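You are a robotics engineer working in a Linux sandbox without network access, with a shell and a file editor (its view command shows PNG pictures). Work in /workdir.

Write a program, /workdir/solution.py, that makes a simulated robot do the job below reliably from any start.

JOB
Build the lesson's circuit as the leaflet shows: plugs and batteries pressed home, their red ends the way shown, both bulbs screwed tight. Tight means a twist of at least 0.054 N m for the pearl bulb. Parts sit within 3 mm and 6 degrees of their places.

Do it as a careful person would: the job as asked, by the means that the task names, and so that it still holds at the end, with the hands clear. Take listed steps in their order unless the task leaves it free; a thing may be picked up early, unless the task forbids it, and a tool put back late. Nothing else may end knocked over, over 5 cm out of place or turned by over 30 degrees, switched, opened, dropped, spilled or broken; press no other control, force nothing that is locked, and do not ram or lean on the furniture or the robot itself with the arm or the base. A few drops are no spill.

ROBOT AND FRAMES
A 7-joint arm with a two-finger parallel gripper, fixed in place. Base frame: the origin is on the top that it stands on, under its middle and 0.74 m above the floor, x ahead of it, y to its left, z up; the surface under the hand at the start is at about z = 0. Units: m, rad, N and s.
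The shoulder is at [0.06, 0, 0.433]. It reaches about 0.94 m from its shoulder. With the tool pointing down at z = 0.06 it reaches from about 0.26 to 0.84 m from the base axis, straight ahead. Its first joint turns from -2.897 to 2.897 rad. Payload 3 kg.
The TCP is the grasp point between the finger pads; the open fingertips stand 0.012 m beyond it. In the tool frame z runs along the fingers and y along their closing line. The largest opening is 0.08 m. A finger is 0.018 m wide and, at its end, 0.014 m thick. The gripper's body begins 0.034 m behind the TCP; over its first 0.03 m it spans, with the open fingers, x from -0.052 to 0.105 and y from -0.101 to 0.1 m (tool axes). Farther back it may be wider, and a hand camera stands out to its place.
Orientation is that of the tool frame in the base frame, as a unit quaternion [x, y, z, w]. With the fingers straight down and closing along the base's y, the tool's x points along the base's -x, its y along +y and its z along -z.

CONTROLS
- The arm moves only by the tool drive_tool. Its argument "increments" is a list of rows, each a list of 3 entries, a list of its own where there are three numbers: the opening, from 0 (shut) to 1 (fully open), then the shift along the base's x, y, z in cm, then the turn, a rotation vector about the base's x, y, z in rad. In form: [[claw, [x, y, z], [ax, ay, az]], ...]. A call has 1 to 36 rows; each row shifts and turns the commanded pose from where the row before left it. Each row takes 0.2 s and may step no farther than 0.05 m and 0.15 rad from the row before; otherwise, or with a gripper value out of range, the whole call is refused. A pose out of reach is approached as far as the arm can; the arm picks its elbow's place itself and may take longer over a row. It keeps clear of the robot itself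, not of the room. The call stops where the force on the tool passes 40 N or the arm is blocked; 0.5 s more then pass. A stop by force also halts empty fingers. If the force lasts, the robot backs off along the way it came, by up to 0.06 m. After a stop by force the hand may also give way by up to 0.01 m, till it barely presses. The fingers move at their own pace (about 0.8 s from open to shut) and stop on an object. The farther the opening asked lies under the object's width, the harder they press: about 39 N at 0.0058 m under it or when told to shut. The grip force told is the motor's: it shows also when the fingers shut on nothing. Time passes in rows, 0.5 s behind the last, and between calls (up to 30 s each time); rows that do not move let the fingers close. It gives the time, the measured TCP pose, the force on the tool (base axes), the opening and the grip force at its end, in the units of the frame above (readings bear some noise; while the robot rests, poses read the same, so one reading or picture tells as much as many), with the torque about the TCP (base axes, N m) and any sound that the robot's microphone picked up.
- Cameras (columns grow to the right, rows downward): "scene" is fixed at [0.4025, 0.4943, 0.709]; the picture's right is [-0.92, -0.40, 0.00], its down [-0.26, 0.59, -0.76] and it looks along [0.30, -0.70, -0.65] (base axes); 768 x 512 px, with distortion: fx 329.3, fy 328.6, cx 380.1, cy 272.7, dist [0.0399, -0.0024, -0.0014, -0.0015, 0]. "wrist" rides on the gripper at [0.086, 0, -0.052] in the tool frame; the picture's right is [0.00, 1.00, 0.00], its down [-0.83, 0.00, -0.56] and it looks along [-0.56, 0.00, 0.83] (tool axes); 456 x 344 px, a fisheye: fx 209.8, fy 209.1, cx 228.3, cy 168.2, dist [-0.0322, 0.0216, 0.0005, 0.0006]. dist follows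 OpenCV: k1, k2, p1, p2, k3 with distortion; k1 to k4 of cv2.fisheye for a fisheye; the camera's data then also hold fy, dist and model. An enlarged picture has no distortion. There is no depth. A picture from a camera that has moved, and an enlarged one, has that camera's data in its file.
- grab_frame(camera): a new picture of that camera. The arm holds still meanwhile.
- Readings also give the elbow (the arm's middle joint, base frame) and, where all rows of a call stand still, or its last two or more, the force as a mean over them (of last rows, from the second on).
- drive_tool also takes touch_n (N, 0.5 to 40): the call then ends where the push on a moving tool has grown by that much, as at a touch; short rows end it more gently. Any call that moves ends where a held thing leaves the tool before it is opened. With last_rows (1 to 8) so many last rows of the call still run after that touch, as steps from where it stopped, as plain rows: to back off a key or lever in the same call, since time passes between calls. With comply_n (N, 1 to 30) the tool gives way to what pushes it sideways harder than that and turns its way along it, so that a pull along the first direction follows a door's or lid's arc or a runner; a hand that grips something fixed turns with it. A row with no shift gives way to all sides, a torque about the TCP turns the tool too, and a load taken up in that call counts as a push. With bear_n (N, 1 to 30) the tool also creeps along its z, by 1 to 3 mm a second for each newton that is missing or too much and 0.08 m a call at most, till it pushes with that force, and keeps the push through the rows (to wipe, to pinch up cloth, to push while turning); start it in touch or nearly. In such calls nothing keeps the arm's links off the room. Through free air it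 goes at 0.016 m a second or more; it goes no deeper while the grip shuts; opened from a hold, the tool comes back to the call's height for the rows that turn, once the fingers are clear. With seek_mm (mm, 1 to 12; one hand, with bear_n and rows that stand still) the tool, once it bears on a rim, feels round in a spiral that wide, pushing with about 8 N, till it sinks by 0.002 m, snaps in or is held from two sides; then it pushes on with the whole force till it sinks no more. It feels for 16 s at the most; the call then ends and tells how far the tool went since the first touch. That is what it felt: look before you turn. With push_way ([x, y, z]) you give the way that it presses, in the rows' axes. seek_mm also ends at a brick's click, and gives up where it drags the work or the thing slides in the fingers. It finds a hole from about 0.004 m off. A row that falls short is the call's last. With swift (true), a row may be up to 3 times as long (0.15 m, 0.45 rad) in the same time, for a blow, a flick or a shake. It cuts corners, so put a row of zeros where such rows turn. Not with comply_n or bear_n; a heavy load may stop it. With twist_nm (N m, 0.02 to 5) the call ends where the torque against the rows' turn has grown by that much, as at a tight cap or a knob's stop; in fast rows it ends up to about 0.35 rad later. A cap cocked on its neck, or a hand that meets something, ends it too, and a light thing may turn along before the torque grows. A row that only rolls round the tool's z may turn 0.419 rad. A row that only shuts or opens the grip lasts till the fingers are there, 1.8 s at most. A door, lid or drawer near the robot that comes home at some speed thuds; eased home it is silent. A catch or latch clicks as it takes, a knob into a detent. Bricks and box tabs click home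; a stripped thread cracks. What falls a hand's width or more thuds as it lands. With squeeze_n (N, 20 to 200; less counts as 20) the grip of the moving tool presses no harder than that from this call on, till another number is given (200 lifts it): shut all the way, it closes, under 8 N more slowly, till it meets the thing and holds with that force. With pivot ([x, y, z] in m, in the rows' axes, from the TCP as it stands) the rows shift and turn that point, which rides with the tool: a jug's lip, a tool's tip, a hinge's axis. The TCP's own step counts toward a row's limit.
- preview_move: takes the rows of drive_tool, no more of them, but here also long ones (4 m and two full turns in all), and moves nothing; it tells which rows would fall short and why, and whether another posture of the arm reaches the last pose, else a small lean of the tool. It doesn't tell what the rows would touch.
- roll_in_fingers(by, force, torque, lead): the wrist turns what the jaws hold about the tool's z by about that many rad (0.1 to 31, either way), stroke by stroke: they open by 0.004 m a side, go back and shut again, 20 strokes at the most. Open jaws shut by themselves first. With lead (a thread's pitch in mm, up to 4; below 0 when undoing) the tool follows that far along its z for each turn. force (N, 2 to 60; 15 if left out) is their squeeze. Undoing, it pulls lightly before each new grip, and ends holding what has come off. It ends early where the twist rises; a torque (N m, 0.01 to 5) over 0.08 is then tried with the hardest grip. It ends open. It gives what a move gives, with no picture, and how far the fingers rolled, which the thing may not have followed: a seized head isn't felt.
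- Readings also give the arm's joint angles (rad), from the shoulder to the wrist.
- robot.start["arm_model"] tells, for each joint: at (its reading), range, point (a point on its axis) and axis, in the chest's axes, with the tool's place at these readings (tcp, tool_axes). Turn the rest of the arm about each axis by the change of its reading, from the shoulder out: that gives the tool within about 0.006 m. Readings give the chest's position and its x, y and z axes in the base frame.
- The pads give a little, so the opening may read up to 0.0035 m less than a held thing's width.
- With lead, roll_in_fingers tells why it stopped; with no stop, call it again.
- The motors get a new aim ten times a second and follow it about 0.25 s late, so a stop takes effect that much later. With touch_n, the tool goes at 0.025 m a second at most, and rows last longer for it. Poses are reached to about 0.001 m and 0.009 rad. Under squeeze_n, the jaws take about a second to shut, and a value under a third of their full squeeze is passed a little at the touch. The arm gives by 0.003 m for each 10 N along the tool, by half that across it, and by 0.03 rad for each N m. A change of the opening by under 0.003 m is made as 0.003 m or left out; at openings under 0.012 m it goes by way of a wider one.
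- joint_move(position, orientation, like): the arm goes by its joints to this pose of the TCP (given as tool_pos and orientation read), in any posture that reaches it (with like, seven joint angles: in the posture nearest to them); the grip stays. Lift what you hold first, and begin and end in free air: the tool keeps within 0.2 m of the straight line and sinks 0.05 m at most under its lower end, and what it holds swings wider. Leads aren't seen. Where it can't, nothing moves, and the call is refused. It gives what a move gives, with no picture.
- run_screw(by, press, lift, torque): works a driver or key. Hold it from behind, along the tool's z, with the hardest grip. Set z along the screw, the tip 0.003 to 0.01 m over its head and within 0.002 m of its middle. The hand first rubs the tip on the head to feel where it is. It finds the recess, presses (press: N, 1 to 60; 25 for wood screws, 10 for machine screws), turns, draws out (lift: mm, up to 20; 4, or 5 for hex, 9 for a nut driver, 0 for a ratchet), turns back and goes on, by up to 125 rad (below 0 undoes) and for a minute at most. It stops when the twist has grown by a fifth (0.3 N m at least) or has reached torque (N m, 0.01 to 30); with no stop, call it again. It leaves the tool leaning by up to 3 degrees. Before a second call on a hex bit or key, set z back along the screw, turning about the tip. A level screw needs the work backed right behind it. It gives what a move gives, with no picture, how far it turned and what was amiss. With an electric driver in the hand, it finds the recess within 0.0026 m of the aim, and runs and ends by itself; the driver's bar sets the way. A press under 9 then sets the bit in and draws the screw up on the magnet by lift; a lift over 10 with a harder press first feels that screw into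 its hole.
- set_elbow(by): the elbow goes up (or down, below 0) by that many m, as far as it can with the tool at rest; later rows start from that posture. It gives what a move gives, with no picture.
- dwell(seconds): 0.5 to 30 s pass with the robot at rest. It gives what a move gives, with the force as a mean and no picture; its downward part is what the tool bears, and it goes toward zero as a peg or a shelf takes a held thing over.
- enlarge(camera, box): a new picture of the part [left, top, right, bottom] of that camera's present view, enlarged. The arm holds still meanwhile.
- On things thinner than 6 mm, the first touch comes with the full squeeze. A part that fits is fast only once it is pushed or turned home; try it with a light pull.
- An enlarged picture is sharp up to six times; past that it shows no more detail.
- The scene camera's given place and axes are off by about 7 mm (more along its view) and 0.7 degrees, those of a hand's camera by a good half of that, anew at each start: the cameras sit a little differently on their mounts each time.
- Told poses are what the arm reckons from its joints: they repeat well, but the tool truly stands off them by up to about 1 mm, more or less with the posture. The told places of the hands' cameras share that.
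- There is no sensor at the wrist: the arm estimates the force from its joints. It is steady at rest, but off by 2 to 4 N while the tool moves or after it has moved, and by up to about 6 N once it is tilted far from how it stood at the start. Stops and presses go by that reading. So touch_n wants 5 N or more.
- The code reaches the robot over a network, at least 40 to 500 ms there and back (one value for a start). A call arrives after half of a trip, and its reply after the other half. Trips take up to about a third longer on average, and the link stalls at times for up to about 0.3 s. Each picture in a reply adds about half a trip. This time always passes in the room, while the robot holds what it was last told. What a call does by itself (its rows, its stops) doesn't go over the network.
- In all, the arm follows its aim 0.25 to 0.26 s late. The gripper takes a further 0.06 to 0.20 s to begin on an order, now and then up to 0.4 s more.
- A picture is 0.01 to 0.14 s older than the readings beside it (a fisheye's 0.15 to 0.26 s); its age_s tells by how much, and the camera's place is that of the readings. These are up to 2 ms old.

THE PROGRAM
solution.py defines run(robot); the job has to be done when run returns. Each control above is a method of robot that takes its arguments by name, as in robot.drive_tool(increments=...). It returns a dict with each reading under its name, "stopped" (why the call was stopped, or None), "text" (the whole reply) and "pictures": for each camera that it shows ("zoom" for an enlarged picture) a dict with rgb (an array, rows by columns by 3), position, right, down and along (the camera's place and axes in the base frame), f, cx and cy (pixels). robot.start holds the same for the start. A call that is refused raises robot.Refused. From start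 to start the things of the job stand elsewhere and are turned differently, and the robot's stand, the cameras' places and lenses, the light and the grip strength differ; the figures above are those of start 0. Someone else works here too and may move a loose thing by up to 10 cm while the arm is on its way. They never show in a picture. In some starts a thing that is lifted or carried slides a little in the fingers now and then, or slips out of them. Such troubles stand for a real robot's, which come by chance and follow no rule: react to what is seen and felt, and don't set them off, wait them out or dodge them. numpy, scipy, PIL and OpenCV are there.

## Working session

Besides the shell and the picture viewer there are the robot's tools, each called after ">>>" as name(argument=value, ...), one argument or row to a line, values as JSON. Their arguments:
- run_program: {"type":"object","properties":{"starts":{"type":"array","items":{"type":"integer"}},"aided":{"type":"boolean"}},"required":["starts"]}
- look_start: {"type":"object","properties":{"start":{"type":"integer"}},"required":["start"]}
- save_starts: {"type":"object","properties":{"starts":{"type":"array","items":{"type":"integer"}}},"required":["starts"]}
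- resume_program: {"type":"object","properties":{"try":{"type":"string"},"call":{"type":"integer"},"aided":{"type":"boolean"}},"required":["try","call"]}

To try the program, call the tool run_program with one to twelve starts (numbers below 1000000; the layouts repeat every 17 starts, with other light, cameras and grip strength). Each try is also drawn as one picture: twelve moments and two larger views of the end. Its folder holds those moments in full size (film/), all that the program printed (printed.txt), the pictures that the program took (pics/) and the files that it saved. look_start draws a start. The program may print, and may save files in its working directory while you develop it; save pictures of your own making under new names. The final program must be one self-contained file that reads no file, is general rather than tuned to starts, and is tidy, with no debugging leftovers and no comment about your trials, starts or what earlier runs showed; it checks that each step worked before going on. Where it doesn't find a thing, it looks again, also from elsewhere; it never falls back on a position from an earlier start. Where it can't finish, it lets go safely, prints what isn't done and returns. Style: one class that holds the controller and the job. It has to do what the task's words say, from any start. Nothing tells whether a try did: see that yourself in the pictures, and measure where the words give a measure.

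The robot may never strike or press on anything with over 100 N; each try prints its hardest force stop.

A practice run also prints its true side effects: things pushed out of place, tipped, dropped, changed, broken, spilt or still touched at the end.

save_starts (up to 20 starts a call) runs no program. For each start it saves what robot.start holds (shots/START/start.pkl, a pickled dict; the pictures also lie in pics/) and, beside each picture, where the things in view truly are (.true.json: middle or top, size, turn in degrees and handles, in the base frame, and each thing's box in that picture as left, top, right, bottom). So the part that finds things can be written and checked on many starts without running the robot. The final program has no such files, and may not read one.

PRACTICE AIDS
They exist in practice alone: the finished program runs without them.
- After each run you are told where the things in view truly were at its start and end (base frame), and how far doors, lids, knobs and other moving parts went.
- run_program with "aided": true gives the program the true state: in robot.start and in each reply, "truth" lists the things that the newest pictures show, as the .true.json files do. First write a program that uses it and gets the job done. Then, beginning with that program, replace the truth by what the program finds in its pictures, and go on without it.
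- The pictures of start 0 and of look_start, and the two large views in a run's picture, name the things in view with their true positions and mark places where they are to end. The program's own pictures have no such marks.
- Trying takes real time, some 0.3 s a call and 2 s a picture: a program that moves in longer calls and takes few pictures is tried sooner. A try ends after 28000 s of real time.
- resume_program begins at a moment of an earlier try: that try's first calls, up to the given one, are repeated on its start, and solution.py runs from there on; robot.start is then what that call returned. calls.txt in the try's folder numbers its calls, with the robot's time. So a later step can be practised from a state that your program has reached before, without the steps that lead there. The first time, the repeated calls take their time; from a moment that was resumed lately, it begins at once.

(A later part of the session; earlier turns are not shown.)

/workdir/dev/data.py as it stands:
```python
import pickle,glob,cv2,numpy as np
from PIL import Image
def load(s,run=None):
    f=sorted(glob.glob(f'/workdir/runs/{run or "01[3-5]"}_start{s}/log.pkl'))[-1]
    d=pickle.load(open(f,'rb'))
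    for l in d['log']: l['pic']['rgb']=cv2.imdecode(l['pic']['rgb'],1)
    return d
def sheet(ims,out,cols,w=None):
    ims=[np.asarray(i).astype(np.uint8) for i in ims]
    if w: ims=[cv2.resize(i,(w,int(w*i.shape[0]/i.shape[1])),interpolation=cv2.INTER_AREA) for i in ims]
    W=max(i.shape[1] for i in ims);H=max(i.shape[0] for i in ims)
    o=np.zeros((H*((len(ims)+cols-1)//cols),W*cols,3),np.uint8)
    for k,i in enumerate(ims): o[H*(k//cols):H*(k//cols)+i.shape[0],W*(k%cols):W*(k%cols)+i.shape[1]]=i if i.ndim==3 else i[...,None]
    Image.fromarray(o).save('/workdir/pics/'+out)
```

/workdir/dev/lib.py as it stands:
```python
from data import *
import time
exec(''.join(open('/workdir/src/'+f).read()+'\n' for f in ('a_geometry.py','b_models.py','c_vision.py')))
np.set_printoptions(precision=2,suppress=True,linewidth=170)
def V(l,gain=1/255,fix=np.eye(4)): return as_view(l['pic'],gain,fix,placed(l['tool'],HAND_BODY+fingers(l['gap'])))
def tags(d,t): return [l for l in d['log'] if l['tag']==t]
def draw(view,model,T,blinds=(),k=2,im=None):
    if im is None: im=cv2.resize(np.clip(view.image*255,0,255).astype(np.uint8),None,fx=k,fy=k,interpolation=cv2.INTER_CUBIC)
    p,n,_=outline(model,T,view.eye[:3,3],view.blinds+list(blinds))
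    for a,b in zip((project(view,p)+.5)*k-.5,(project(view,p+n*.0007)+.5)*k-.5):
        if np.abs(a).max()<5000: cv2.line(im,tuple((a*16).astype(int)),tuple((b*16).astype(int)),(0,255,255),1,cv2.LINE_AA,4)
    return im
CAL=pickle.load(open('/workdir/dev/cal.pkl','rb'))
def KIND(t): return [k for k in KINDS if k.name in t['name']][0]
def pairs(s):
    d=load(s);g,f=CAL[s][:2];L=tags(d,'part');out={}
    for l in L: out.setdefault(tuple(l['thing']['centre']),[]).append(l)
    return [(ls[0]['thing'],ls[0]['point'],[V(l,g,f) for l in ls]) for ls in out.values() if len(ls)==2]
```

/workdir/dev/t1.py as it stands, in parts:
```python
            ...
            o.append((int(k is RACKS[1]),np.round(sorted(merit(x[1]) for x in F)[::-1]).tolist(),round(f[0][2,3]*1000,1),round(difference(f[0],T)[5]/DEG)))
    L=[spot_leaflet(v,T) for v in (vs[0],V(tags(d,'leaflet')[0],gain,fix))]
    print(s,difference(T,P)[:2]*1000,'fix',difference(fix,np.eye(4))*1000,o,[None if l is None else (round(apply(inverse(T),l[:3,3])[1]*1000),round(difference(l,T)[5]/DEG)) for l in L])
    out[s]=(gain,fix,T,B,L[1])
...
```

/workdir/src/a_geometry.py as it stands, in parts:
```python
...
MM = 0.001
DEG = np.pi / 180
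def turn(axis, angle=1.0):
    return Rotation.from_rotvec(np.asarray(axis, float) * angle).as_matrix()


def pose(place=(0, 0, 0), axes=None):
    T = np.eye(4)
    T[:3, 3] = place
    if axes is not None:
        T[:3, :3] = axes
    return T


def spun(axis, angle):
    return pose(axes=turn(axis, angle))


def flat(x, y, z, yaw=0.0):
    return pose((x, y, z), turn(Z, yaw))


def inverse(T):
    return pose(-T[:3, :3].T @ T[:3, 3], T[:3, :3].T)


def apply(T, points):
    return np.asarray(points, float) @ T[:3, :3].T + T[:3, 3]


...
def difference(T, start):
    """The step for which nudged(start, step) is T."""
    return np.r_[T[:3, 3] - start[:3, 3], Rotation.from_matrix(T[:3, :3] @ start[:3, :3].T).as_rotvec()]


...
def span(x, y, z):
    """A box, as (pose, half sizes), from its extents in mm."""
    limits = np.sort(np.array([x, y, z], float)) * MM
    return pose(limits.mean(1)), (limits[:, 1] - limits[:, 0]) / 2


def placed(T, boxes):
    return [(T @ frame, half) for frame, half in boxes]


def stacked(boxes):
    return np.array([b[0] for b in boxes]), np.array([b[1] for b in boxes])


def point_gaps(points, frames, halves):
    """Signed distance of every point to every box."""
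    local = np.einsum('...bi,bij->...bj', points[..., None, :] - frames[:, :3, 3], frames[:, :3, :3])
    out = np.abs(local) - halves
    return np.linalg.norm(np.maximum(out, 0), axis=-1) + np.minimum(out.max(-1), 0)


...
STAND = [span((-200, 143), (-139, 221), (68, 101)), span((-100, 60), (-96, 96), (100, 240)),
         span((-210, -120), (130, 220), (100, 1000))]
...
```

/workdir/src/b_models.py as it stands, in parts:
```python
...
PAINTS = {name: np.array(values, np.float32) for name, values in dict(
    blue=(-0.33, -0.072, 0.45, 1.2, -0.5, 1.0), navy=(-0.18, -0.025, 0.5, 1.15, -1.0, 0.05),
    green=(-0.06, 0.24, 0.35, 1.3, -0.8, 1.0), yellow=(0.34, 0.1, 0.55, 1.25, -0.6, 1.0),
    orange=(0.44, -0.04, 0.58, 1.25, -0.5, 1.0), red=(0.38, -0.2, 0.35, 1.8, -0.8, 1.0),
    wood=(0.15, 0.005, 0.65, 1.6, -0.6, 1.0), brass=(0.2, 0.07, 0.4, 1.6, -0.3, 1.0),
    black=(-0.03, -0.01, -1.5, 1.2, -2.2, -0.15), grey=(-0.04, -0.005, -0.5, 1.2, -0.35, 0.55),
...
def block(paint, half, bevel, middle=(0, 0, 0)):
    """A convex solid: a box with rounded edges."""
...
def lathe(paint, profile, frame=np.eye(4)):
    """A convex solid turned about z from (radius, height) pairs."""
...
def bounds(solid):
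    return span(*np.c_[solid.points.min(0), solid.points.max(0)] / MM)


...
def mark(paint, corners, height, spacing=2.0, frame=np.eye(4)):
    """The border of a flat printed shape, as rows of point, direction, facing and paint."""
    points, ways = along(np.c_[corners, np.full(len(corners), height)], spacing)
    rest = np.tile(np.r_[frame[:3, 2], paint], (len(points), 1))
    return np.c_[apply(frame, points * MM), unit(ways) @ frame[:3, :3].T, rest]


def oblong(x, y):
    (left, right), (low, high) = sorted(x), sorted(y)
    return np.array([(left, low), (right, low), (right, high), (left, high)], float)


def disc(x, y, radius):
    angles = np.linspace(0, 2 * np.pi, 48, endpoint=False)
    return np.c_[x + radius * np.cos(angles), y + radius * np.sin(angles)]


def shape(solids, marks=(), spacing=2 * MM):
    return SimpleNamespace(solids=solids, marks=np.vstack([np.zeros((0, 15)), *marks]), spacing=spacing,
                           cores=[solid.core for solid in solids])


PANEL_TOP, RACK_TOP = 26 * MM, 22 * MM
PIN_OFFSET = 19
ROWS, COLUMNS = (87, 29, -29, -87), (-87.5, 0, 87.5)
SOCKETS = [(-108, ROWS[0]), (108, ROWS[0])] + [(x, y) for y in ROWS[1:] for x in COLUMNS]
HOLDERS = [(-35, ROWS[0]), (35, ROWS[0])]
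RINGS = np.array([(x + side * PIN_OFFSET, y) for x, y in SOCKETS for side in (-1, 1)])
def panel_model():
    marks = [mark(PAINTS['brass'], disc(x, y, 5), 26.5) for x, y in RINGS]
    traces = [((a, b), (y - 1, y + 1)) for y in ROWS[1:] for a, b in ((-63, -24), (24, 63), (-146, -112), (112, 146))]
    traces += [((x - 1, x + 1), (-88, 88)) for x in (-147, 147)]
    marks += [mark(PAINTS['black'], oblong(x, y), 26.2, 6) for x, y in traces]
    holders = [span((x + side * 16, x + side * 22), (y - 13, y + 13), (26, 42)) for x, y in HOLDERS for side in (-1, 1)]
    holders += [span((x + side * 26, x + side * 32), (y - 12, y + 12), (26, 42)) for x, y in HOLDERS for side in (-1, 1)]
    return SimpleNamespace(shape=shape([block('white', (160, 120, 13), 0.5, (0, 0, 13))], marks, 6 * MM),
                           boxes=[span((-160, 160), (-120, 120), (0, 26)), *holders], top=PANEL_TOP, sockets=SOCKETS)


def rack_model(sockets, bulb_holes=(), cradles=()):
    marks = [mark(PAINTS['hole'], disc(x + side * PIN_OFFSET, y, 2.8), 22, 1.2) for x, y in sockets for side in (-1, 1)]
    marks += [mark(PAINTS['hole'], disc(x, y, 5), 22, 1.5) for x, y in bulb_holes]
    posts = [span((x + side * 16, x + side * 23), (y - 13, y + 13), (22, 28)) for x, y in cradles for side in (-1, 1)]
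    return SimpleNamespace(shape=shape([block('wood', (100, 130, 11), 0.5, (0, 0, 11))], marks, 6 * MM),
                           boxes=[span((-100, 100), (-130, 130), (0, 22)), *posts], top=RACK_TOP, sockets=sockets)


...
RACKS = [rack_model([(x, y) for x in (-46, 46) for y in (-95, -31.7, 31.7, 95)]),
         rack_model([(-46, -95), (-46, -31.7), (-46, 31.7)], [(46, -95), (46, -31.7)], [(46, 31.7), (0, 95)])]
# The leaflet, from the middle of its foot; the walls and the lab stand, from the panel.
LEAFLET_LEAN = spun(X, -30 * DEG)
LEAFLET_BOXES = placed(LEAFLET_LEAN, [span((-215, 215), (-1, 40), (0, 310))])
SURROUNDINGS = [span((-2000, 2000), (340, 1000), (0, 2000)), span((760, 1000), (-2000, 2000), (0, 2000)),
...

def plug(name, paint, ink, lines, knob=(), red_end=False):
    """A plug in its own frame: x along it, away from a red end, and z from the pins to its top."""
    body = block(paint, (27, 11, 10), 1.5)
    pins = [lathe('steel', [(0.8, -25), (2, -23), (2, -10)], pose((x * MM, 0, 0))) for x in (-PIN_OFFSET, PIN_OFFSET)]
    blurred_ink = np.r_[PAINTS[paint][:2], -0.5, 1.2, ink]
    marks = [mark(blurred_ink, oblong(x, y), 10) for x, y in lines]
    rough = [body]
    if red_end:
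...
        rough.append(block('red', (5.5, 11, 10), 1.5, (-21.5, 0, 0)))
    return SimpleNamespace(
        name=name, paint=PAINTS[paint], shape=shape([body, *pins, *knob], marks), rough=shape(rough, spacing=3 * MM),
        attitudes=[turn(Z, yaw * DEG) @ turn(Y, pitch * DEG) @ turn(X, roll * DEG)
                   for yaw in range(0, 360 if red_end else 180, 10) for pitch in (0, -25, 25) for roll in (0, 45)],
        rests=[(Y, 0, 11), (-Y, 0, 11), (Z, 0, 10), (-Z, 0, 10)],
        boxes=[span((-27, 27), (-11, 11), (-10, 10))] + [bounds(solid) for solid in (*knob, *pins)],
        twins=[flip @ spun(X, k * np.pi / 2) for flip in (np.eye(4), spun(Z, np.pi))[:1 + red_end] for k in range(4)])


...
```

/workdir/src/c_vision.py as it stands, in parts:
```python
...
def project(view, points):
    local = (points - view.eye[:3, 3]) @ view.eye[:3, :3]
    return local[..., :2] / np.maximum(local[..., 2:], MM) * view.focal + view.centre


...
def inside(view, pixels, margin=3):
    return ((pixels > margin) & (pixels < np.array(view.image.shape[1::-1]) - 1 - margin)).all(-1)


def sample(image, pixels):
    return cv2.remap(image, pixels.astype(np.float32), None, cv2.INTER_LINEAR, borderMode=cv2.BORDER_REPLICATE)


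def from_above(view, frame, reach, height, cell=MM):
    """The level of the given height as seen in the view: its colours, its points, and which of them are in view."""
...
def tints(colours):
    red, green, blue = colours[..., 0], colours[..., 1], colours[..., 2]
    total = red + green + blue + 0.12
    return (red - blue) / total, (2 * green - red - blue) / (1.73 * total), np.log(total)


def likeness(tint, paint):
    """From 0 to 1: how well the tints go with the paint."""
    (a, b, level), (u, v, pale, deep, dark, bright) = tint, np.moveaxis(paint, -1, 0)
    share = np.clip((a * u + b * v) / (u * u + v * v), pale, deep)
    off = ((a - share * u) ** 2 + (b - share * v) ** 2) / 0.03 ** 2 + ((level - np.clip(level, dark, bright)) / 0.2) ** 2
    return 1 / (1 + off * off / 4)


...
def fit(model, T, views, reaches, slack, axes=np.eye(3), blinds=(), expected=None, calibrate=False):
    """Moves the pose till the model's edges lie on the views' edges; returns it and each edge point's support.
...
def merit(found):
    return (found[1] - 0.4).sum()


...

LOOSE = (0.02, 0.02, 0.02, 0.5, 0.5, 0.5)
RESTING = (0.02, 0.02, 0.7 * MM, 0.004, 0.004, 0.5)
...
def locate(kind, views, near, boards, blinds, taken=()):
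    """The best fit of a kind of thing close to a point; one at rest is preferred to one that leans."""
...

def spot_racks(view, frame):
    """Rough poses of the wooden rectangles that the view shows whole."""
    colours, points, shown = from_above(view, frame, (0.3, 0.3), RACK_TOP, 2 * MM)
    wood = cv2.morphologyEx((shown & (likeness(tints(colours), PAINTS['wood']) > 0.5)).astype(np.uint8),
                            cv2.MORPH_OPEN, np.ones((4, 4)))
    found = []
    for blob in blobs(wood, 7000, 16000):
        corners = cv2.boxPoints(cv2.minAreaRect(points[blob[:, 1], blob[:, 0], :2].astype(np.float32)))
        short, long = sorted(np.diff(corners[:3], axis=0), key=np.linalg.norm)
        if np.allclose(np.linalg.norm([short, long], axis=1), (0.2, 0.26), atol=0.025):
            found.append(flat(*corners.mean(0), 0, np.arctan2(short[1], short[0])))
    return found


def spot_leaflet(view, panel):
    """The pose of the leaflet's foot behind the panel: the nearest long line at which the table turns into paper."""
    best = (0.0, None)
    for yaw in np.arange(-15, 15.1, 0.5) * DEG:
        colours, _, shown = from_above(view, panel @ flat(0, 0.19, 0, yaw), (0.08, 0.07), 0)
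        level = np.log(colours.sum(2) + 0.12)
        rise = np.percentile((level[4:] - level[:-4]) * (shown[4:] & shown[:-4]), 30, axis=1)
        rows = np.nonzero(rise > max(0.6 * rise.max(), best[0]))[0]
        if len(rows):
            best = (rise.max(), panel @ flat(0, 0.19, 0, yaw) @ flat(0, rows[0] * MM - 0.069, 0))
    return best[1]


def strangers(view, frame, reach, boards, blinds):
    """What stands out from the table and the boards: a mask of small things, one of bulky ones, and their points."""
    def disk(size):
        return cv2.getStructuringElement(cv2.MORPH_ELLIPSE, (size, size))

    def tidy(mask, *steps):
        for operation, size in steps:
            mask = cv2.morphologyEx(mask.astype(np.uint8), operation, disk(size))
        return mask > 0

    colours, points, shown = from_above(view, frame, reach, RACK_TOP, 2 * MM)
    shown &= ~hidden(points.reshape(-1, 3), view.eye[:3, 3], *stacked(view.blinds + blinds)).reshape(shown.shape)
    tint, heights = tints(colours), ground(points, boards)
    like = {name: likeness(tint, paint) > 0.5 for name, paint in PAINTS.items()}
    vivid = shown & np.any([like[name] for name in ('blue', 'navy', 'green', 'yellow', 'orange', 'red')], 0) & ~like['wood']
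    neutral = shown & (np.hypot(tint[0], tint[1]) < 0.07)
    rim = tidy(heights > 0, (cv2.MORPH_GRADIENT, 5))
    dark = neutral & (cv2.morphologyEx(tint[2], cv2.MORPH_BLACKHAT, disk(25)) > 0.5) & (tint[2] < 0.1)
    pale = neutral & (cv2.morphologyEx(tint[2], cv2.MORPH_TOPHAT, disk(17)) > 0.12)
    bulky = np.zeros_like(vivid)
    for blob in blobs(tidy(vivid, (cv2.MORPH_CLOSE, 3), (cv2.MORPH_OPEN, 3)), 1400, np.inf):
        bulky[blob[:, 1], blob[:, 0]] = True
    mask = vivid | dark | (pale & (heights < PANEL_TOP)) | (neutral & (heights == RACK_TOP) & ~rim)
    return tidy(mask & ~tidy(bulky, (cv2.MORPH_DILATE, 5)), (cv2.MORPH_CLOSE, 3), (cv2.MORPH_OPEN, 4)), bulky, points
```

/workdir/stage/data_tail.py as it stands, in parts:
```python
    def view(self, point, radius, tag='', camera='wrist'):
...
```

View /workdir/pics/a.png

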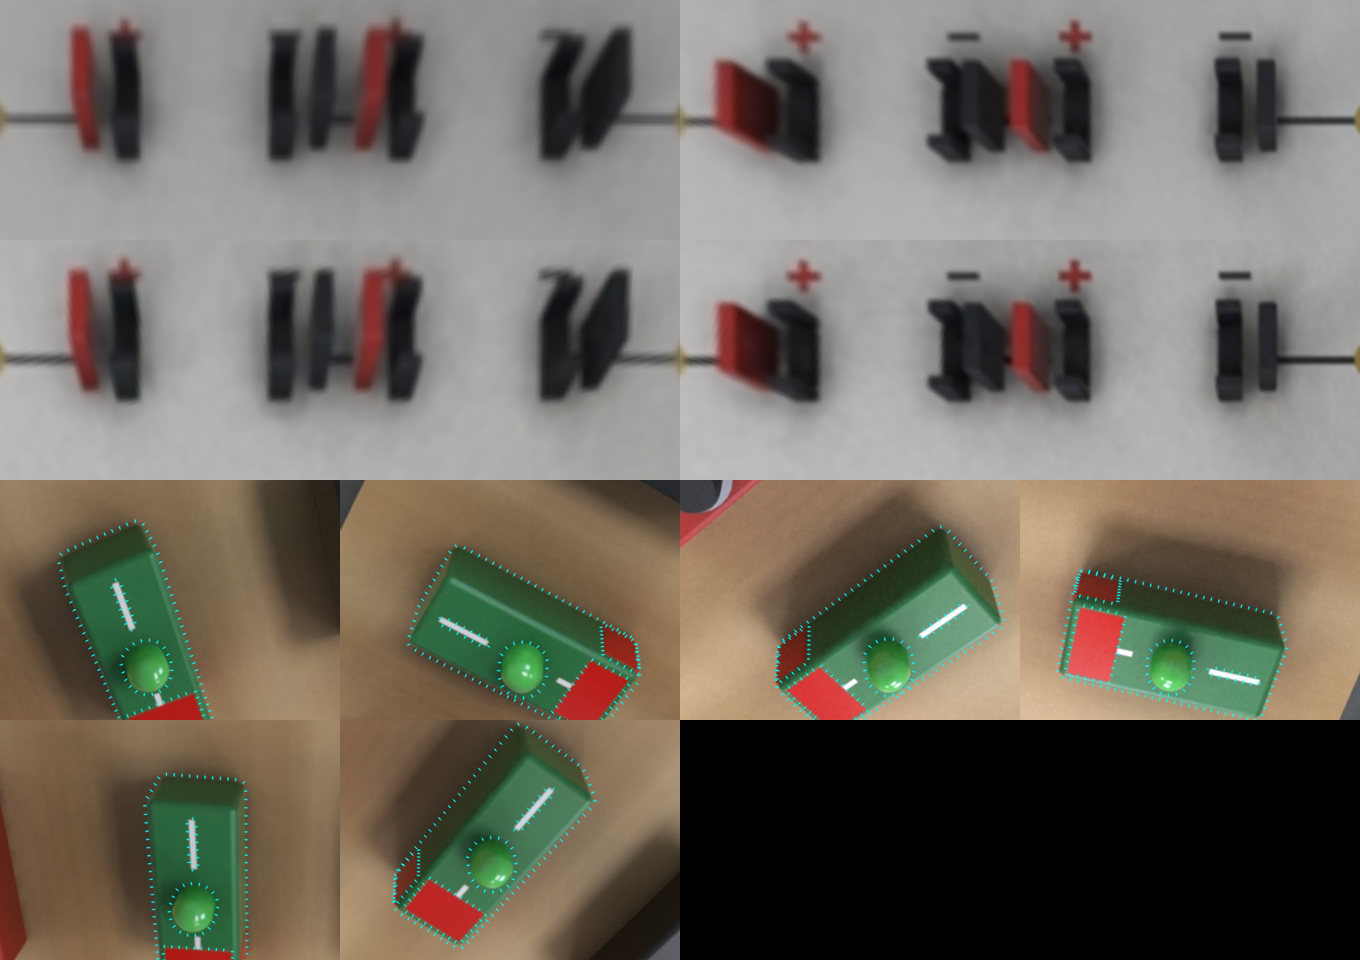

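```bash
cd /workdir && grep -h -i "roll" runs/01[01]_start*/printed.txt runs/012_start16/printed.txt| cut -c1-330 | head -12; echo; sed -n 25,48p runs/008_start1/printed.txt | cut -c1-150
```

```text
roll t 48.0 p [0.3505, 0.0568, 0.0712] F [0.4, -1.0, 1.9] T [-0.32, 0.09, -0.12] g 0.0251 0.0  ['mean force: [0.37, -1.18, 1.82]', 'fingers rolled: 3.997', 'strokes: 3']
roll t 67.4 p [0.3515, 0.0561, 0.0705] F [-0.2, -1.2, 1.9] T [-0.02, -0.01, -0.1] g 0.0251 0.1  ['mean force: [-0.27, -1.23, 1.85]', 'fingers rolled: 3.997', 'strokes: 2']
roll t 94.3 p [0.3503, 0.0563, 0.0706] F [-1.2, -0.3, 3.2] T [-0.21, -0.45, -0.14] g 0.0251 0.0  ['mean force: [-1.33, -0.43, 3.17]', 'fingers rolled: 3.997', 'strokes: 3']
roll t 120.3 p [0.3504, 0.0561, 0.0698] F [1.3, -2.4, 0.4] T [0.11, -0.09, -0.07] g 0.0251 0.2 the twist at the wrist rose to the torque asked for ['mean force: [1.3, -2.37, 0.41]', 'fingers rolled: 3.002', 'strokes: 4']
roll t 132.6 p [0.3502, 0.0561, 0.0697] F [-1.4, -1.6, 1.7] T [0.06, -0.22, 0.01] g 0.0251 0.1 the twist at the wrist rose to the torque asked for ['mean force: [-1.43, -1.54, 1.72]', 'fingers rolled: 0.035', 'strokes: 2']
roll t 145.0 p [0.3502, 0.0563, 0.0698] F [0.2, -0.1, 2.0] T [-0.08, -0.23, -0.15] g 0.0254 0.0 the twist at the wrist rose to the torque asked for ['mean force: [0.13, -0.04, 2.05]', 'fingers rolled: 0.035', 'strokes: 2']
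roll t 95.6 p [0.3496, 0.0556, 0.0691] F [-0.5, -0.9, 0.7] T [-0.08, -0.21, -0.06] g 0.0251 0.1  ['mean force: [-0.35, -0.83, 0.75]', 'fingers rolled: 12.409', 'strokes: 9']

down t 31.4 p [0.3047, 0.2001, 0.0459] F [0.8, -1.9, 1.1] T [0.45, -0.19, -0.06] g 0.0533 34.8  
down t 32.4 p [0.3047, 0.2005, 0.0444] F [3.2, -0.3, 1.3] T [0.4, 0.07, -0.06] g 0.0533 34.4  
down t 33.3 p [0.3047, 0.2002, 0.0423] F [1.9, 1.3, 5.3] T [0.26, -0.1, -0.12] g 0.0533 34.9  
down t 34.2 p [0.3047, 0.2002, 0.0422] F [1.8, 1.8, 8.6] T [0.21, -0.05, -0.1] g 0.0533 35.1  
down t 35.1 p [0.3047, 0.2002, 0.0421] F [1.9, 0.9, 17.0] T [0.68, 0.1, -0.03] g 0.0533 34.5  
down t 36.0 p [0.3048, 0.2002, 0.042] F [-0.3, 0.7, 22.4] T [0.61, 0.05, 0.0] g 0.0533 35.1  
down t 36.9 p [0.3048, 0.2002, 0.0418] F [-0.3, 1.9, 26.6] T [0.18, 0.1, -0.07] g 0.0533 35.1  
open t 39.0 p [0.3046, 0.2002, 0.0415] F [-0.8, -3.3, 1.2] T [0.48, 0.08, -0.04] g 0.0683 0.1  ['mean force: [-0.54, -3.07, 1.32]']
jm 5.1s err [-0.3 -0.2 -0.4 -2.8  0.  -2.3] dq [ 0.05  0.01 -0.05 -0.    0.03  0.02 -0.02] 
  err [ 0.3 -0.3  0.1  9.9 -1.5  6.1]
  err [-0.6  0.5  0.6 -2.8  0.  -2.3]
shut t 50.9 p [0.3464, -0.1404, 0.0355] F [-1.8, -2.4, 0.7] T [0.28, -0.16, -0.17] g 0.0128 35.1  ['mean force: [-1.82, -2.87, 0.97]']
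up t 52.2 p [0.3462, -0.1404, 0.0376] F [-1.7, -2.3, -0.9] T [0.33, -0.16, -0.2] g 0.0128 35.2  
up t 53.1 p [0.3466, -0.1405, 0.0409] F [-0.6, -3.3, -0.6] T [0.37, -0.04, -0.19] g 0.0128 35.2  
up t 54.2 p [0.3468, -0.1399, 0.1213] F [-0.4, -4.7, -1.0] T [0.51, -0.09, -0.09] g 0.0128 34.5  
jm 2.6s err [-0.8  0.5  0.1 -2.8  0.1  8.5] dq [-0.01 -0.    0.01  0.01 -0.03 -0.01  0.02] 
  err [ 0.5 -0.2  0.   3.   5.6 -9.9]
  err [ 0.6 -0.1 -0.4  1.2 -7.1  0. ]
  err [-0.4 -0.5  0.4 -2.8  0.1 -1.4]
over t 59.5 p [0.418, 0.1583, 0.0574] F [0.1, -1.9, 0.4] T [0.14, 0.08, -0.06] g 0.0128 34.4  
down t 60.8 p [0.4182, 0.1583, 0.0552] F [-0.4, -2.4, 2.9] T [0.21, 0.03, -0.02] g 0.0128 35.1  
down t 61.7 p [0.4185, 0.1583, 0.0544] F [0.9, -2.2, 3.1] T [0.07, 0.15, -0.01] g 0.0128 35.1  
down t 62.6 p [0.4183, 0.1587, 0.0523] F [-1.2, -1.1, 5.2] T [0.02, -0.02, 0.0] g 0.0128 34.9  
down t 63.5 p [0.4181, 0.1589, 0.051] F [-1.7, -0.7, 4.5] T [0.03, -0.08, -0.02] g 0.0128 35.1  
```

```bash
cd /workdir/dev && cat > t10.py <<'E'
from lib import *
D=[]
for s in (0,2,4,7,9,12,15):
    d=load(s);g,f,P,B,L=CAL[s];D.append((P,[V(l,g,f) for l in tags(d,'panel')]))
def test(name,mk,x,y,z,variants):
    for var in variants:
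        m=mk(*var);R=[]
        for P,vs in D:
            f=fit(m,P@pose(np.array([x,y,z])*MM),vs,(2,1.2,.8,.5,.5),(.01,.01,1e-5,1e-5,1e-5,1e-5))
            R.append(np.r_[apply(inverse(P),f[0][:3,3])[:2]*1000,f[1].mean()])
        print(name,x,var,np.mean(R,0),np.std(R,0)[:2])
for x in (-63,5.5):
    test('red plate',lambda a,b,h:shape([block('red',(a,b,h/2),.5,(0,0,h/2))],spacing=MM),x,87,26,[(2,11,16),(1.5,11,16),(2.5,11,16),(2,10,16),(2,9,16),(2,10,15),(2,10,17),(2,10,18)] if x<0 else [(2,10,16)])
for x in (-5.5,63):
    test('black plate',lambda a,b,h:shape([block('black',(a,b,h/2),.5,(0,0,h/2))],spacing=MM),x,87,26,[(2,10,16)])
for x in (-52,-17,17,52):
    test('clip',lambda a,b,h:shape([block('black',(a,b,h/2),.5,(0,0,h/2))],spacing=MM),x,87,26,[(3,11,16),(3,10,16),(3,10,14),(3,10.5,15)] if x>50 else [(3,10.5,15)])
for x in (-14,54):
    test('minus',lambda a,b:shape([block('black',(a,b,.1),.05)],spacing=MM),x,108,26.2,[(4,1)])
E
OMP_NUM_THREADS=1 python t10.py
```

```text
red plate -63 (2, 11, 16) [-62.25  88.97   0.61] [0.07 1.68]
red plate -63 (1.5, 11, 16) [-62.55  89.93   0.62] [0.16 0.05]
red plate -63 (2.5, 11, 16) [-62.    88.17   0.54] [0.19 2.36]
red plate -63 (2, 10, 16) [-62.26  89.     0.67] [0.07 0.03]
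red plate -63 (2, 9, 16) [-62.25  87.7    0.73] [0.06 0.77]
red plate -63 (2, 10, 15) [-62.35  86.73   0.67] [0.06 2.  ]
red plate -63 (2, 10, 17) [-62.16  88.99   0.65] [0.09 0.04]
red plate -63 (2, 10, 18) [-62.13  88.99   0.63] [0.1  0.05]
red plate 5.5 (2, 10, 16) [ 5.66 88.88  0.68] [0.05 0.04]
black plate -5.5 (2, 10, 16) [-5.68 88.9   0.71] [0.04 0.02]
black plate 63 (2, 10, 16) [62.16 88.36  0.73] [0.05 1.43]
clip -52 (3, 10.5, 15) [-52.93  86.85   0.75] [0.06 0.02]
clip -17 (3, 10.5, 15) [-15.    86.85   0.73] [0.08 0.03]
clip 17 (3, 10.5, 15) [14.83 86.91  0.64] [0.05 0.03]
clip 52 (3, 11, 16) [52.91 87.42  0.71] [0.08 0.05]
clip 52 (3, 10, 16) [52.85 86.6   0.77] [0.07 0.04]
clip 52 (3, 10, 14) [52.85 86.51  0.84] [0.07 0.03]
clip 52 (3, 10.5, 15) [52.9  86.86  0.78] [0.07 0.03]
minus -14 (4, 1) [-13.96 107.77   0.74] [0.04 0.06]
minus 54 (4, 1) [ 53.85 107.8    0.69] [0.05 0.06]
```

```bash
cd /workdir/dev && cat > t11.py <<'E'
from lib import *
D=[];E=[]
for s in (0,2,4,7,9,12,15):
    d=load(s);g,f,P,B,L=CAL[s];D.append((P,[V(l,g,f) for l in tags(d,'panel')]))
    E.append((B,[V(l,g,f) for l in tags(d,'tile')]))
ring=shape([],[mark(PAINTS['brass'],disc(0,0,5),.5,1)]);ring.cores=[span((0,1),(0,1),(-90,-80))]
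for x,y in RINGS:
    R=[]
    for P,vs in D:
        f=fit(ring,P@pose(np.array([x,y,26])*MM),vs,(1.2,.8,.5,.5),(.01,.01,1e-5,1e-5,1e-5,1e-5))
        R.append(np.r_[apply(inverse(P),f[0][:3,3])[:2]*1000-(x,y),f[1].mean()])
    print((x,y),np.mean(R,0),end=' | ')
print()
hole=shape([],[mark(PAINTS['hole'],disc(0,0,2.8),0,1)]);hole.cores=ring.cores
for x,y in RACKS[0].sockets:
  for sd in (-19,19):
    R=[]
    for B,vs in E:
        b=B[1]
        Ts=[fit(b.kind.shape,b.pose,[v],(2,1,.7),RESTING)[0] for v in vs[:4]]
        for v,T in zip(vs[:4],Ts):
            f=fit(hole,T@pose(np.array([x+sd,y,22])*MM),[v],(1.5,.8,.5,.5),(.01,.01,1e-5,1e-5,1e-5,1e-5))
            if len(f[1])>10 and f[1].mean()>.7:R.append(apply(inverse(T),f[0][:3,3])[:2]*1000-(x+sd,y))
    print((x+sd,y),len(R),np.median(R,0) if R else '',end=' | ')
E
OMP_NUM_THREADS=1 python t11.py | sed 's/np.float64//g'
```

```text
((-127.0), (87.0)) [ 0.22 -0.2   0.94] | ((-89.0), (87.0)) [ 0.31 -0.23  0.96] | ((89.0), (87.0)) [-0.26 -0.2   0.93] | ((127.0), (87.0)) [-0.27 -0.18  0.93] | ((-106.5), (29.0)) [-0.22 -0.06  0.95] | ((-68.5), (29.0)) [-0.26 -0.07  0.96] | ((-19.0), (29.0)) [ 0.02 -0.06  0.96] | ((19.0), (29.0)) [-0.03 -0.06  0.97] | ((68.5), (29.0)) [ 0.26 -0.06  0.95] | ((106.5), (29.0)) [ 0.27 -0.04  0.93] | ((-106.5), (-29.0)) [-0.23  0.04  0.93] | ((-68.5), (-29.0)) [-0.26  0.03  0.95] | ((-19.0), (-29.0)) [0.01 0.03 0.95] | ((19.0), (-29.0)) [-0.03  0.04  0.96] | ((68.5), (-29.0)) [0.24 0.03 0.93] | ((106.5), (-29.0)) [0.26 0.01 0.93] | ((-106.5), (-87.0)) [-0.21  0.31  0.85] | ((-68.5), (-87.0)) [-0.28  0.31  0.81] | ((-19.0), (-87.0)) [0.01 0.31 0.81] | ((19.0), (-87.0)) [-0.05  0.31  0.81] | ((68.5), (-87.0)) [0.25 0.27 0.86] | ((106.5), (-87.0)) [0.26 0.24 0.92] | 
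(-65, -95) 7 [ 0.09 -0.01] | (-27, -95) 6 [0.02 0.01] | (-65, -31.7) 0  | (-27, -31.7) 1 [ 0.04 -0.08] | (-65, 31.7) 4 [0.07 0.07] | (-27, 31.7) 3 [0.02 0.06] | (-65, 95) 7 [ 0.07 -0.08] | (-27, 95) 6 [ 0.06 -0.04] | (27, -95) 6 [-0.02  0.07] | (65, -95) 7 [-0.1  0.1] | (27, -31.7) 6 [-0.02 -0.16] | (65, -31.7) 7 [-0.09 -0.14] | (27, 31.7) 4 [-0.03  0.12] | (65, 31.7) 3 [-0.09  0.21] | (27, 95) 7 [-0.01 -0.09] | (65, 95) 5 [-0.08 -0.09] | 
```

```bash
cd /workdir && python - <<'E'
s=open('src/b_models.py').read()
s=s.replace("ROWS, COLUMNS = (87, 29, -29, -87), (-87.5, 0, 87.5)\nSOCKETS = [(-108, ROWS[0]), (108, ROWS[0])]","ROWS, COLUMNS = (86.75, 28.9, -28.9, -86.75), (-87.75, 0, 87.75)\nSOCKETS = [(-107.75, ROWS[0]), (107.75, ROWS[0])]")
s=s.replace("HOLDERS = [(-35, ROWS[0]), (35, ROWS[0])]","HOLDERS = [(-34, ROWS[0]), (34, ROWS[0])]")
a=s.index("    holders = [span((x + side * 16, x + side * 22)");b=s.index("def rack_model")
s=s[:a]+"""    holders = [block(paint, half, 0.5, (x + shift, y, 26 + half[2])) for x, y in HOLDERS for paint, shift, half in (
        ('red', -28.25, (2, 8, 8)), ('black', -19, (3, 10, 7)), ('black', 19, (3, 10, 7)), ('black', 28.25, (2, 8, 8)))]
    slab = block('white', (160, 120, 13), 0.5, (0, 0, 13))
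    return SimpleNamespace(shape=shape([slab, *holders], marks, 6 * MM), top=PANEL_TOP, sockets=[], bulb_holes=[],
                           boxes=[bounds(solid) for solid in (slab, *holders)])


"""+s[b:]
s=s.replace("""    return SimpleNamespace(shape=shape([block('wood', (100, 130, 11), 0.5, (0, 0, 11))], marks, 6 * MM),
                           boxes=[span((-100, 100), (-130, 130), (0, 22)), *posts], top=RACK_TOP, sockets=sockets)
""","""    slab = block('wood', (100, 130, 11), 0.5, (0, 0, 11))
    return SimpleNamespace(shape=shape([slab], marks, 6 * MM), top=RACK_TOP, sockets=sockets, bulb_holes=bulb_holes,
                           boxes=[bounds(slab), *posts])
""")
a=s.index("def plug(");
s=s[:a]+'''def grips(width, closing, approach, angles, seats, cost=0.0):
    """Tool poses in a thing's frame. A seat is the place of its middle between the pads, x and z, and a cost."""
    tools, costs = [], []
    for angle, side, (x, z, extra) in itertools.product(angles, (1, -1), seats):
        ahead = turn(closing, angle * DEG) @ approach
        axes = np.column_stack([np.cross(side * closing, ahead), side * closing, ahead])
        tools.append(pose(axes=axes) @ pose((-x * MM, 0, -z * MM)))
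        costs.append(cost + extra)
    return SimpleNamespace(width=width * MM, tools=np.array(tools), costs=np.array(costs))


PLUG_SEATS = [(0, 6, 0.0), (0, 9.5, 0.15), (0, 13, 0.8)]
BY_ENDS = grips(54, X, -Z, range(-180, 180, 5), PLUG_SEATS)
BY_SIDES = grips(22, Y, -Z, range(-50, 51, 10), PLUG_SEATS[:2], 0.3)
BY_FACES = [grips(20, Z, side * Y, range(-40, 41, 20), PLUG_SEATS[:2], 0.3) for side in (1, -1)]
ON_TOP = grips(24, X, -Z, range(-20, 21, 5), [(0, 22, 0.0)])
SCREWING = grips(16.8, X, -Z, [0], [(0, 3.8, 0.0)])


def plug(name, paint, ink, lines, knob=(), red_end=False):
    """A plug in its own frame: x along it, away from a red end, and z from the pins to its top."""
    body = block(paint, (27, 11, 10), 1.5)
    pins = [lathe('steel', [(0.8, -25), (2, -23), (2, -10)], pose((x * MM, 0, 0))) for x in (-PIN_OFFSET, PIN_OFFSET)]
    blurred_ink = np.r_[PAINTS[paint][:2], -0.5, 1.2, ink]
    marks = [mark(blurred_ink, oblong(x, y), 10) for x, y in lines]
    rough = [body]
    if red_end:
        marks.append(mark(PAINTS['red'], oblong((-25, -14), (-9, 9)), 10))
        marks += [mark(PAINTS['red'], oblong((-26.5, -16.5), (-7.5, 7.5)), 11, frame=spun(X, a * DEG)) for a in (-90, 90)]
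        rough.append(block('red', (5.5, 11, 10), 1.5, (-21.5, 0, 0)))
    ends = [np.eye(4), spun(Z, np.pi)]
    return SimpleNamespace(
        name=name, paint=PAINTS[paint], shape=shape([body, *pins, *knob], marks), rough=shape(rough, spacing=3 * MM),
        boxes=[bounds(solid) for solid in (body, *knob, *pins)],
        attitudes=[turn(Z, yaw * DEG) @ turn(Y, pitch * DEG) @ turn(X, roll * DEG)
                   for yaw in range(0, 360 if red_end else 180, 10) for pitch in (0, -25, 25) for roll in (0, 45)],
        rests=[(Y, 0, 11), (-Y, 0, 11), (Z, 0, 10), (-Z, 0, 10)],
        twins=[end @ spun(X, k * np.pi / 2) for end in ends[:1 + red_end] for k in range(4)],
        alike=ends[:2 - red_end], grips=[BY_ENDS, BY_SIDES] + ([] if knob else BY_FACES), squeeze=200,
        home=36 * MM, entry=7 * MM, rim=15 * MM)


DARK, LIGHT = (-2.2, 0.3), (0.1, 1.3)
LEADS = [((-23, -10), (-0.7, 0.7)), ((10, 23), (-0.7, 0.7))]
LINE = [((-23, 23), (-0.7, 0.7))]
FRAME = [((-10, 10), (3.8, 5)), ((-10, 10), (-5, -3.8)), ((-10, -8.8), (-5, 5)), ((8.8, 10), (-5, 5))]
BULB_SOCKET = [lathe('steel', [(8.2, 10), (8.2, 20)])]
BUTTON = [lathe('steel', [(8, 10), (8, 13.5)]), lathe('black', [(6.3, 13.5), (6.3, 18), (5.3, 19)])]
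DOME = [lathe('green', [(5, 10), (5, 15), (4.4, 17.6), (2.6, 19.4), (0, 20)])]
LINK = plug('link', 'black', LIGHT, LINE)
FUSE = plug('fuse', 'orange', DARK, LINE + FRAME)
RESISTOR = plug('resistor', 'blue', LIGHT, LEADS + FRAME)
SWITCH = plug('push switch', 'red', LIGHT, LEADS, BUTTON)
DIODE = plug('diode', 'green', LIGHT, LEADS[1:], DOME, red_end=True)
BUZZER = plug('buzzer', 'grey', DARK, LEADS[1:], [lathe('black', [(9, 10), (9, 16), (8.3, 17)])], red_end=True)
WHITE_LAMP = plug('white lamp', 'white', DARK, LEADS, BULB_SOCKET)
YELLOW_LAMP = plug('yellow lamp', 'yellow', DARK, LEADS, BULB_SOCKET)


def battery():
    """A battery along x, its red end toward -x."""
    frame = spun(Y, np.pi / 2)
    cell = shape([lathe('red', [(7, -24), (7, -11)], frame), lathe('navy', [(7, -11), (7, 25)], frame)])
    return SimpleNamespace(
        name='battery', paint=PAINTS['navy'], shape=cell, rough=cell, boxes=[span((-25, 25), (-6.5, 6.5), (-6.5, 6.5))],
        attitudes=[turn(Z, yaw * DEG) for yaw in range(0, 360, 10)], rests=[(X, 90, 7.2)], twins=[np.eye(4)],
        alike=[spun(X, angle * DEG) for angle in range(0, 360, 4)], squeeze=200,
        grips=[grips(14, Y, -Z, [0], [(0, 6, 0.0), (0, 8.5, 0.5)]),
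               grips(14, Y, -Z, [-30, -20, -10, 10, 20, 30], [(0, 8.5, 0.0)], 2.0)],
        home=37 * MM, entry=None, rim=12 * MM)


def bulb():
    """A bulb about the middle of its glass, its thread toward -z."""
    glass = lathe('white', [(8.4 * np.sin(a), 8.6 * np.cos(a)) for a in np.arange(0, 120, 18) * DEG] + [(5.3, -10.5)])
    whole = shape([glass, lathe('steel', [(4.7, -10.5), (4.7, -17.8), (2.5, -19.3)])], spacing=MM)
    seats = [(0, 3.8, 0.0), (0, 8.5, 0.3), (5, 8.3, 0.6), (-5, 8.3, 0.6)]
    return SimpleNamespace(
        name='bulb', paint=PAINTS['white'], shape=whole, rough=whole,
        boxes=[span((-7.5, 7.5), (-7.5, 7.5), (-8, 8)), span((-4.5, 4.5), (-4.5, 4.5), (-19, -8))],
        attitudes=[np.eye(3)] + [turn(Z, yaw * DEG) @ turn(Y, 79 * DEG) for yaw in range(0, 360, 20)],
        rests=[(Z, 79, 8.3), (Z, 0, 10.3)], twins=[np.eye(4)],
        alike=[spun(Z, angle * DEG) for angle in range(0, 360, 10)], squeeze=25,
        grips=[grips(16.8, X, -Z, range(0, 125, 5), seats)], home=66.4 * MM, entry=4.3 * MM, rim=9 * MM)


BATTERY, BULB = battery(), bulb()
KINDS = [SWITCH, FUSE, LINK, WHITE_LAMP, YELLOW_LAMP, RESISTOR, DIODE, BUZZER, BULB, BATTERY]

# The leaflet's steps, each from left to right. Every red end points left.
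LESSON = [[(SWITCH, SOCKETS[0]), (FUSE, SOCKETS[1])],
          [(LINK, SOCKETS[2]), (WHITE_LAMP, SOCKETS[3]), (YELLOW_LAMP, SOCKETS[4])],
          [(RESISTOR, SOCKETS[5]), (DIODE, SOCKETS[6]), (LINK, SOCKETS[7])],
          [(RESISTOR, SOCKETS[8]), (BUZZER, SOCKETS[9]), (LINK, SOCKETS[10])],
          [(BULB, SOCKETS[3]), (BULB, SOCKETS[4])],
          [(BATTERY, HOLDERS[0]), (BATTERY, HOLDERS[1])]]
'''
s=s.replace("span((-215, 215), (-1, 40), (0, 310))","span((-217, 217), (-1, 40), (0, 310))")
open('src/b_models.py','w').write(s)

s=open('src/c_vision.py').read()
a=s.index("def spot_racks")
s=s[:a]+'''def identify(views, near, boards, blinds, taken):
    """The kind and pose of what lies close to a point, or None."""
    around = [tints(from_above(view, pose(near), (0.035, 0.035), near[2])[0]) for view in views]
    best = (0.0, None)
    for kind in KINDS:
        if min((likeness(tint, kind.paint) > 0.5).sum() for tint in around) > 100:
            found = locate(kind, views, near, boards, blinds, taken)
            score = merit(found) / np.sqrt(len(found[1]) + 1) * painted(kind, found[0], views)
            if score > max(best[0], 1.2) and all(np.linalg.norm(found[0][:3, 3] - other) > 0.012 for other in taken):
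                best = (score, (kind, found[0]))
    return best[1]


'''+s[a:]
s=s.replace('''LOOSE = (''','''def painted(kind, T, views):
    """From 0 to 1: whether each of the thing's paints shows where it should."""
    shares = []
    for solid in kind.rough.solids:
        middle = solid.points.mean(0)
        points = apply(T, middle + np.array([0.3, 0.55, 0.8])[:, None, None] * (solid.points - middle))
        shares.append(max(likeness(tints(sample(view.image, project(view, points))), solid.paint).mean() for view in views))
    return min(1.0, min(shares) / 0.2)


LOOSE = (''')
a=s.index("def spot_leaflet");b=s.index("def strangers")
s=s[:a]+'''def spot_leaflet(view, panel):
    """The middle of the leaflet's foot behind the panel: the nearest long line at which the table turns into paper."""
    best, foot = 0.0, panel @ flat(0, 0.13, 0)
    for yaw in np.arange(-15, 15.1, 0.5) * DEG:
        colours, _, shown = from_above(view, panel @ flat(0, 0.19, 0, yaw), (0.08, 0.07), 0)
        level = np.log(colours.sum(2) + 0.12)
        rise = np.percentile((level[4:] - level[:-4]) * (shown[4:] & shown[:-4]), 30, axis=1)
        if rise.max() > best:
            row = np.argmax(rise > 0.6 * rise.max())
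            best, foot = rise.max(), panel @ flat(0, 0.19, 0, yaw) @ flat(0, row * MM - 0.069, 0)
    x, z = np.meshgrid(np.arange(-360, 361), np.arange(10, 80, 2))
    pixels = project(view, apply(foot @ LEAFLET_LEAN, np.dstack([x, 0 * x, z]) * MM))
    level, shown = np.log(sample(view.image, pixels).sum(2) + 0.12), inside(view, pixels)
    rise = np.median((level[:, 8:] - level[:, :-8]) * (shown[:, 8:] & shown[:, :-8]), 0)
    left = np.argmax(rise[:-LEAFLET_WIDTH] - rise[LEAFLET_WIDTH:])
    return foot @ flat((x[0, left + 4] + LEAFLET_WIDTH / 2) * MM, 0, 0)


'''+s[b:]
s+='''

def likeliest(chart, things, boards, tried):
    """The most thing-like spot of a chart that no known thing explains: its score and its point."""
    mask = chart.mask.astype(np.float32)
    pixels = project(chart.view, chart.points)
    known = np.zeros(chart.view.image.shape[:2], np.uint8)
    for thing in things:
        outer = apply(thing.pose, np.vstack([solid.points for solid in thing.kind.shape.solids]))
        cv2.fillConvexPoly(known, cv2.convexHull(np.clip(project(chart.view, outer), -9999, 9999).astype(np.int32)), 1)
    mask *= cv2.dilate(sample(known, pixels), np.ones((5, 5))) == 0
    score = cv2.GaussianBlur(mask, (0, 0), 3) + cv2.GaussianBlur(mask, (0, 0), 6) - cv2.GaussianBlur(mask, (0, 0), 14)
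    beside = point_gaps(chart.points, *stacked([placed(board.pose, board.kind.boxes)[0] for board in boards]))
    score *= np.where((beside < 0.045).sum(-1) > 1, 0.25, 1.0) * chart.weight
    for point in tried:
        score *= np.linalg.norm(chart.points[..., :2] - point[:2], axis=-1) > 0.018
    peak = np.unravel_index(score.argmax(), score.shape)
    return score[peak], chart.points[peak]
'''
open('src/c_vision.py','w').write(s)
s=open('src/b_models.py').read()
s=s.replace("LEAFLET_LEAN = spun(X, -30 * DEG)","LEAFLET_WIDTH, LEAFLET_LEAN = 428, spun(X, -30 * DEG)")
open('src/b_models.py','w').write(s)
E
cd dev && python - <<'E'
s=open('t1.py').read()
s=s.replace("[None if l is None else (round(apply(inverse(T),l[:3,3])[1]*1000),round(difference(l,T)[5]/DEG)) for l in L])","[(apply(inverse(T),l[:3,3])[:2]*1000).round() for l in L])").replace("'fix',difference(fix,np.eye(4))*1000,o,","q.mean().round(2),")
s=s.replace("for v in (vs[0],V(tags(d,'leaflet')[0],gain,fix))]","for v in (V(tags(d,'leaflet')[1],gain,fix),V(tags(d,'leaflet')[0],gain,fix))]")
open('t1.py','w').write(s)
E
OMP_NUM_THREADS=1 python t1.py
cat > t8.py <<'E'
from lib import *
from multiprocessing import Pool
def one(s):
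    R=[]
    B=CAL[s][3];bl=STAND+[b for o in B for b in placed(o.pose,[(f,h-.0015) for f,h in o.kind.boxes])]
    for t,p,vs in pairs(s):
        k0=KIND(t);f=locate(k0,vs,p,B,bl)
        R.append((s,k0.name,merit(f)/np.sqrt(len(f[1])+1),painted(k0,f[0],vs),f[0],t))
    return R
R=sum(Pool(2).map(one,range(17)),[])
pickle.dump(R,open('parts.pkl','wb'))
for k in KINDS:
    L=np.array([r[2:4] for r in R if r[1]==k.name]);print(k.name,np.percentile(L[:,0],[0,10,50]),np.percentile(L[:,1],[0,10,50]))
E
OMP_NUM_THREADS=1 python t8.py
```

```text
0 [-0.23 -1.23] 0.81 [array([-27., 156.]), array([-24., 156.])]
1 [-0.29 -0.48] 0.71 [array([-120.,  144.]), array([-120.,  145.])]
2 [-0.64 -0.86] 0.8 [array([-124.,  143.]), array([-123.,  140.])]
3 [ 1.15 -0.66] 0.79 [array([-28., 179.]), array([-29., 180.])]
4 [-0.22  0.38] 0.75 [array([-31., 158.]), array([-34., 157.])]
5 [-1.3 -0.3] 0.71 [array([-139.,  140.]), array([-137.,  141.])]
6 [0.08 1.85] 0.79 [array([-127.,  211.]), array([-126.,  212.])]
7 [ 0.36 -0.81] 0.83 [array([-125.,  174.]), array([-123.,  175.])]
8 [-0.39 -0.19] 0.71 [array([-47., 173.]), array([ 80., 171.])]
9 [-0.05 -0.12] 0.79 [array([-113.,  147.]), array([-111.,  148.])]
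10 [ 1.18 -0.41] 0.82 [array([-25., 163.]), array([-26., 163.])]
11 [-1.21 -0.39] 0.74 [array([-58., 152.]), array([-58., 150.])]
12 [-0.85 -0.16] 0.81 [array([-115.,  159.]), array([-113.,  160.])]
13 [0.71 0.46] 0.8 [array([-111.,  145.]), array([-110.,  146.])]
14 [-0.17  0.1 ] 0.81 [array([-109.,  156.]), array([-107.,  158.])]
15 [0.35 0.69] 0.84 [array([-89., 169.]), array([ 37., 171.])]
16 [ 0.07 -0.99] 0.73 [array([-138.,  145.]), array([-137.,  145.])]
push switch [4.38 4.55 5.26] [1. 1. 1.]
fuse [2.76 2.94 5.21] [1. 1. 1.]
link [3.42 4.09 5.09] [1. 1. 1.]
white lamp [5.06 5.73 6.93] [1. 1. 1.]
yellow lamp [3.92 4.67 5.46] [1. 1. 1.]
resistor [3.49 4.58 7.01] [1. 1. 1.]
diode [1.85 2.36 3.02] [1. 1. 1.]
buzzer [4.85 5.03 5.71] [1. 1. 1.]
bulb [2.4  3.78 4.81] [1. 1. 1.]
battery [1.76 2.35 2.93] [1. 1. 1.]
```

```bash
cd /workdir && python - <<'E'
s=open('src/c_vision.py').read()
a=s.index("    x, z = np.meshgrid(np.arange(-360");b=s.index("    left = np.argmax(rise")
s=s[:a]+'''    x, z = np.meshgrid(np.arange(-360, 361), np.arange(4, 100, 2))
    pixels = project(view, apply(foot @ LEAFLET_LEAN, np.dstack([x, 0 * x, z]) * MM))
    level = ndimage.median_filter(np.percentile(np.log(sample(view.image, pixels).sum(2) + 0.12), 90, axis=0), 21)
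    shown = inside(view, pixels).mean(0) > 0.5
    rise = (level[8:] - level[:-8]) * (shown[8:] & shown[:-8])
'''+s[b:]
open('src/c_vision.py','w').write(s)
E
cd dev; OMP_NUM_THREADS=1 python t1.py
```

```text
0 [-0.23 -1.23] 0.81 [array([-28., 156.]), array([-24., 156.])]
1 [-0.29 -0.48] 0.71 [array([  9., 148.]), array([  0., 148.])]
2 [-0.64 -0.86] 0.8 [array([  5., 143.]), array([ -1., 141.])]
3 [ 1.15 -0.66] 0.79 [array([-29., 179.]), array([-29., 180.])]
4 [-0.22  0.38] 0.75 [array([-32., 158.]), array([-35., 157.])]
5 [-1.3 -0.3] 0.71 [array([ -8., 142.]), array([-16., 143.])]
6 [0.08 1.85] 0.79 [array([ -1., 204.]), array([ -6., 205.])]
7 [ 0.36 -0.81] 0.83 [array([  5., 177.]), array([ -2., 178.])]
8 [-0.39 -0.19] 0.71 [array([ 80., 170.]), array([ 79., 171.])]
9 [-0.05 -0.12] 0.79 [array([ 16., 141.]), array([  9., 143.])]
10 [ 1.18 -0.41] 0.82 [array([-24., 163.]), array([-27., 163.])]
11 [-1.21 -0.39] 0.74 [array([-58., 152.]), array([-60., 150.])]
12 [-0.85 -0.16] 0.81 [array([-114.,  159.]), array([  7., 150.])]
13 [0.71 0.46] 0.8 [array([ 18., 142.]), array([ 11., 143.])]
14 [-0.17  0.1 ] 0.81 [array([ 19., 171.]), array([ 13., 171.])]
15 [0.35 0.69] 0.84 [array([ 41., 173.]), array([ 36., 171.])]
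16 [ 0.07 -0.99] 0.73 [array([ -9., 149.]), array([-16., 149.])]
```

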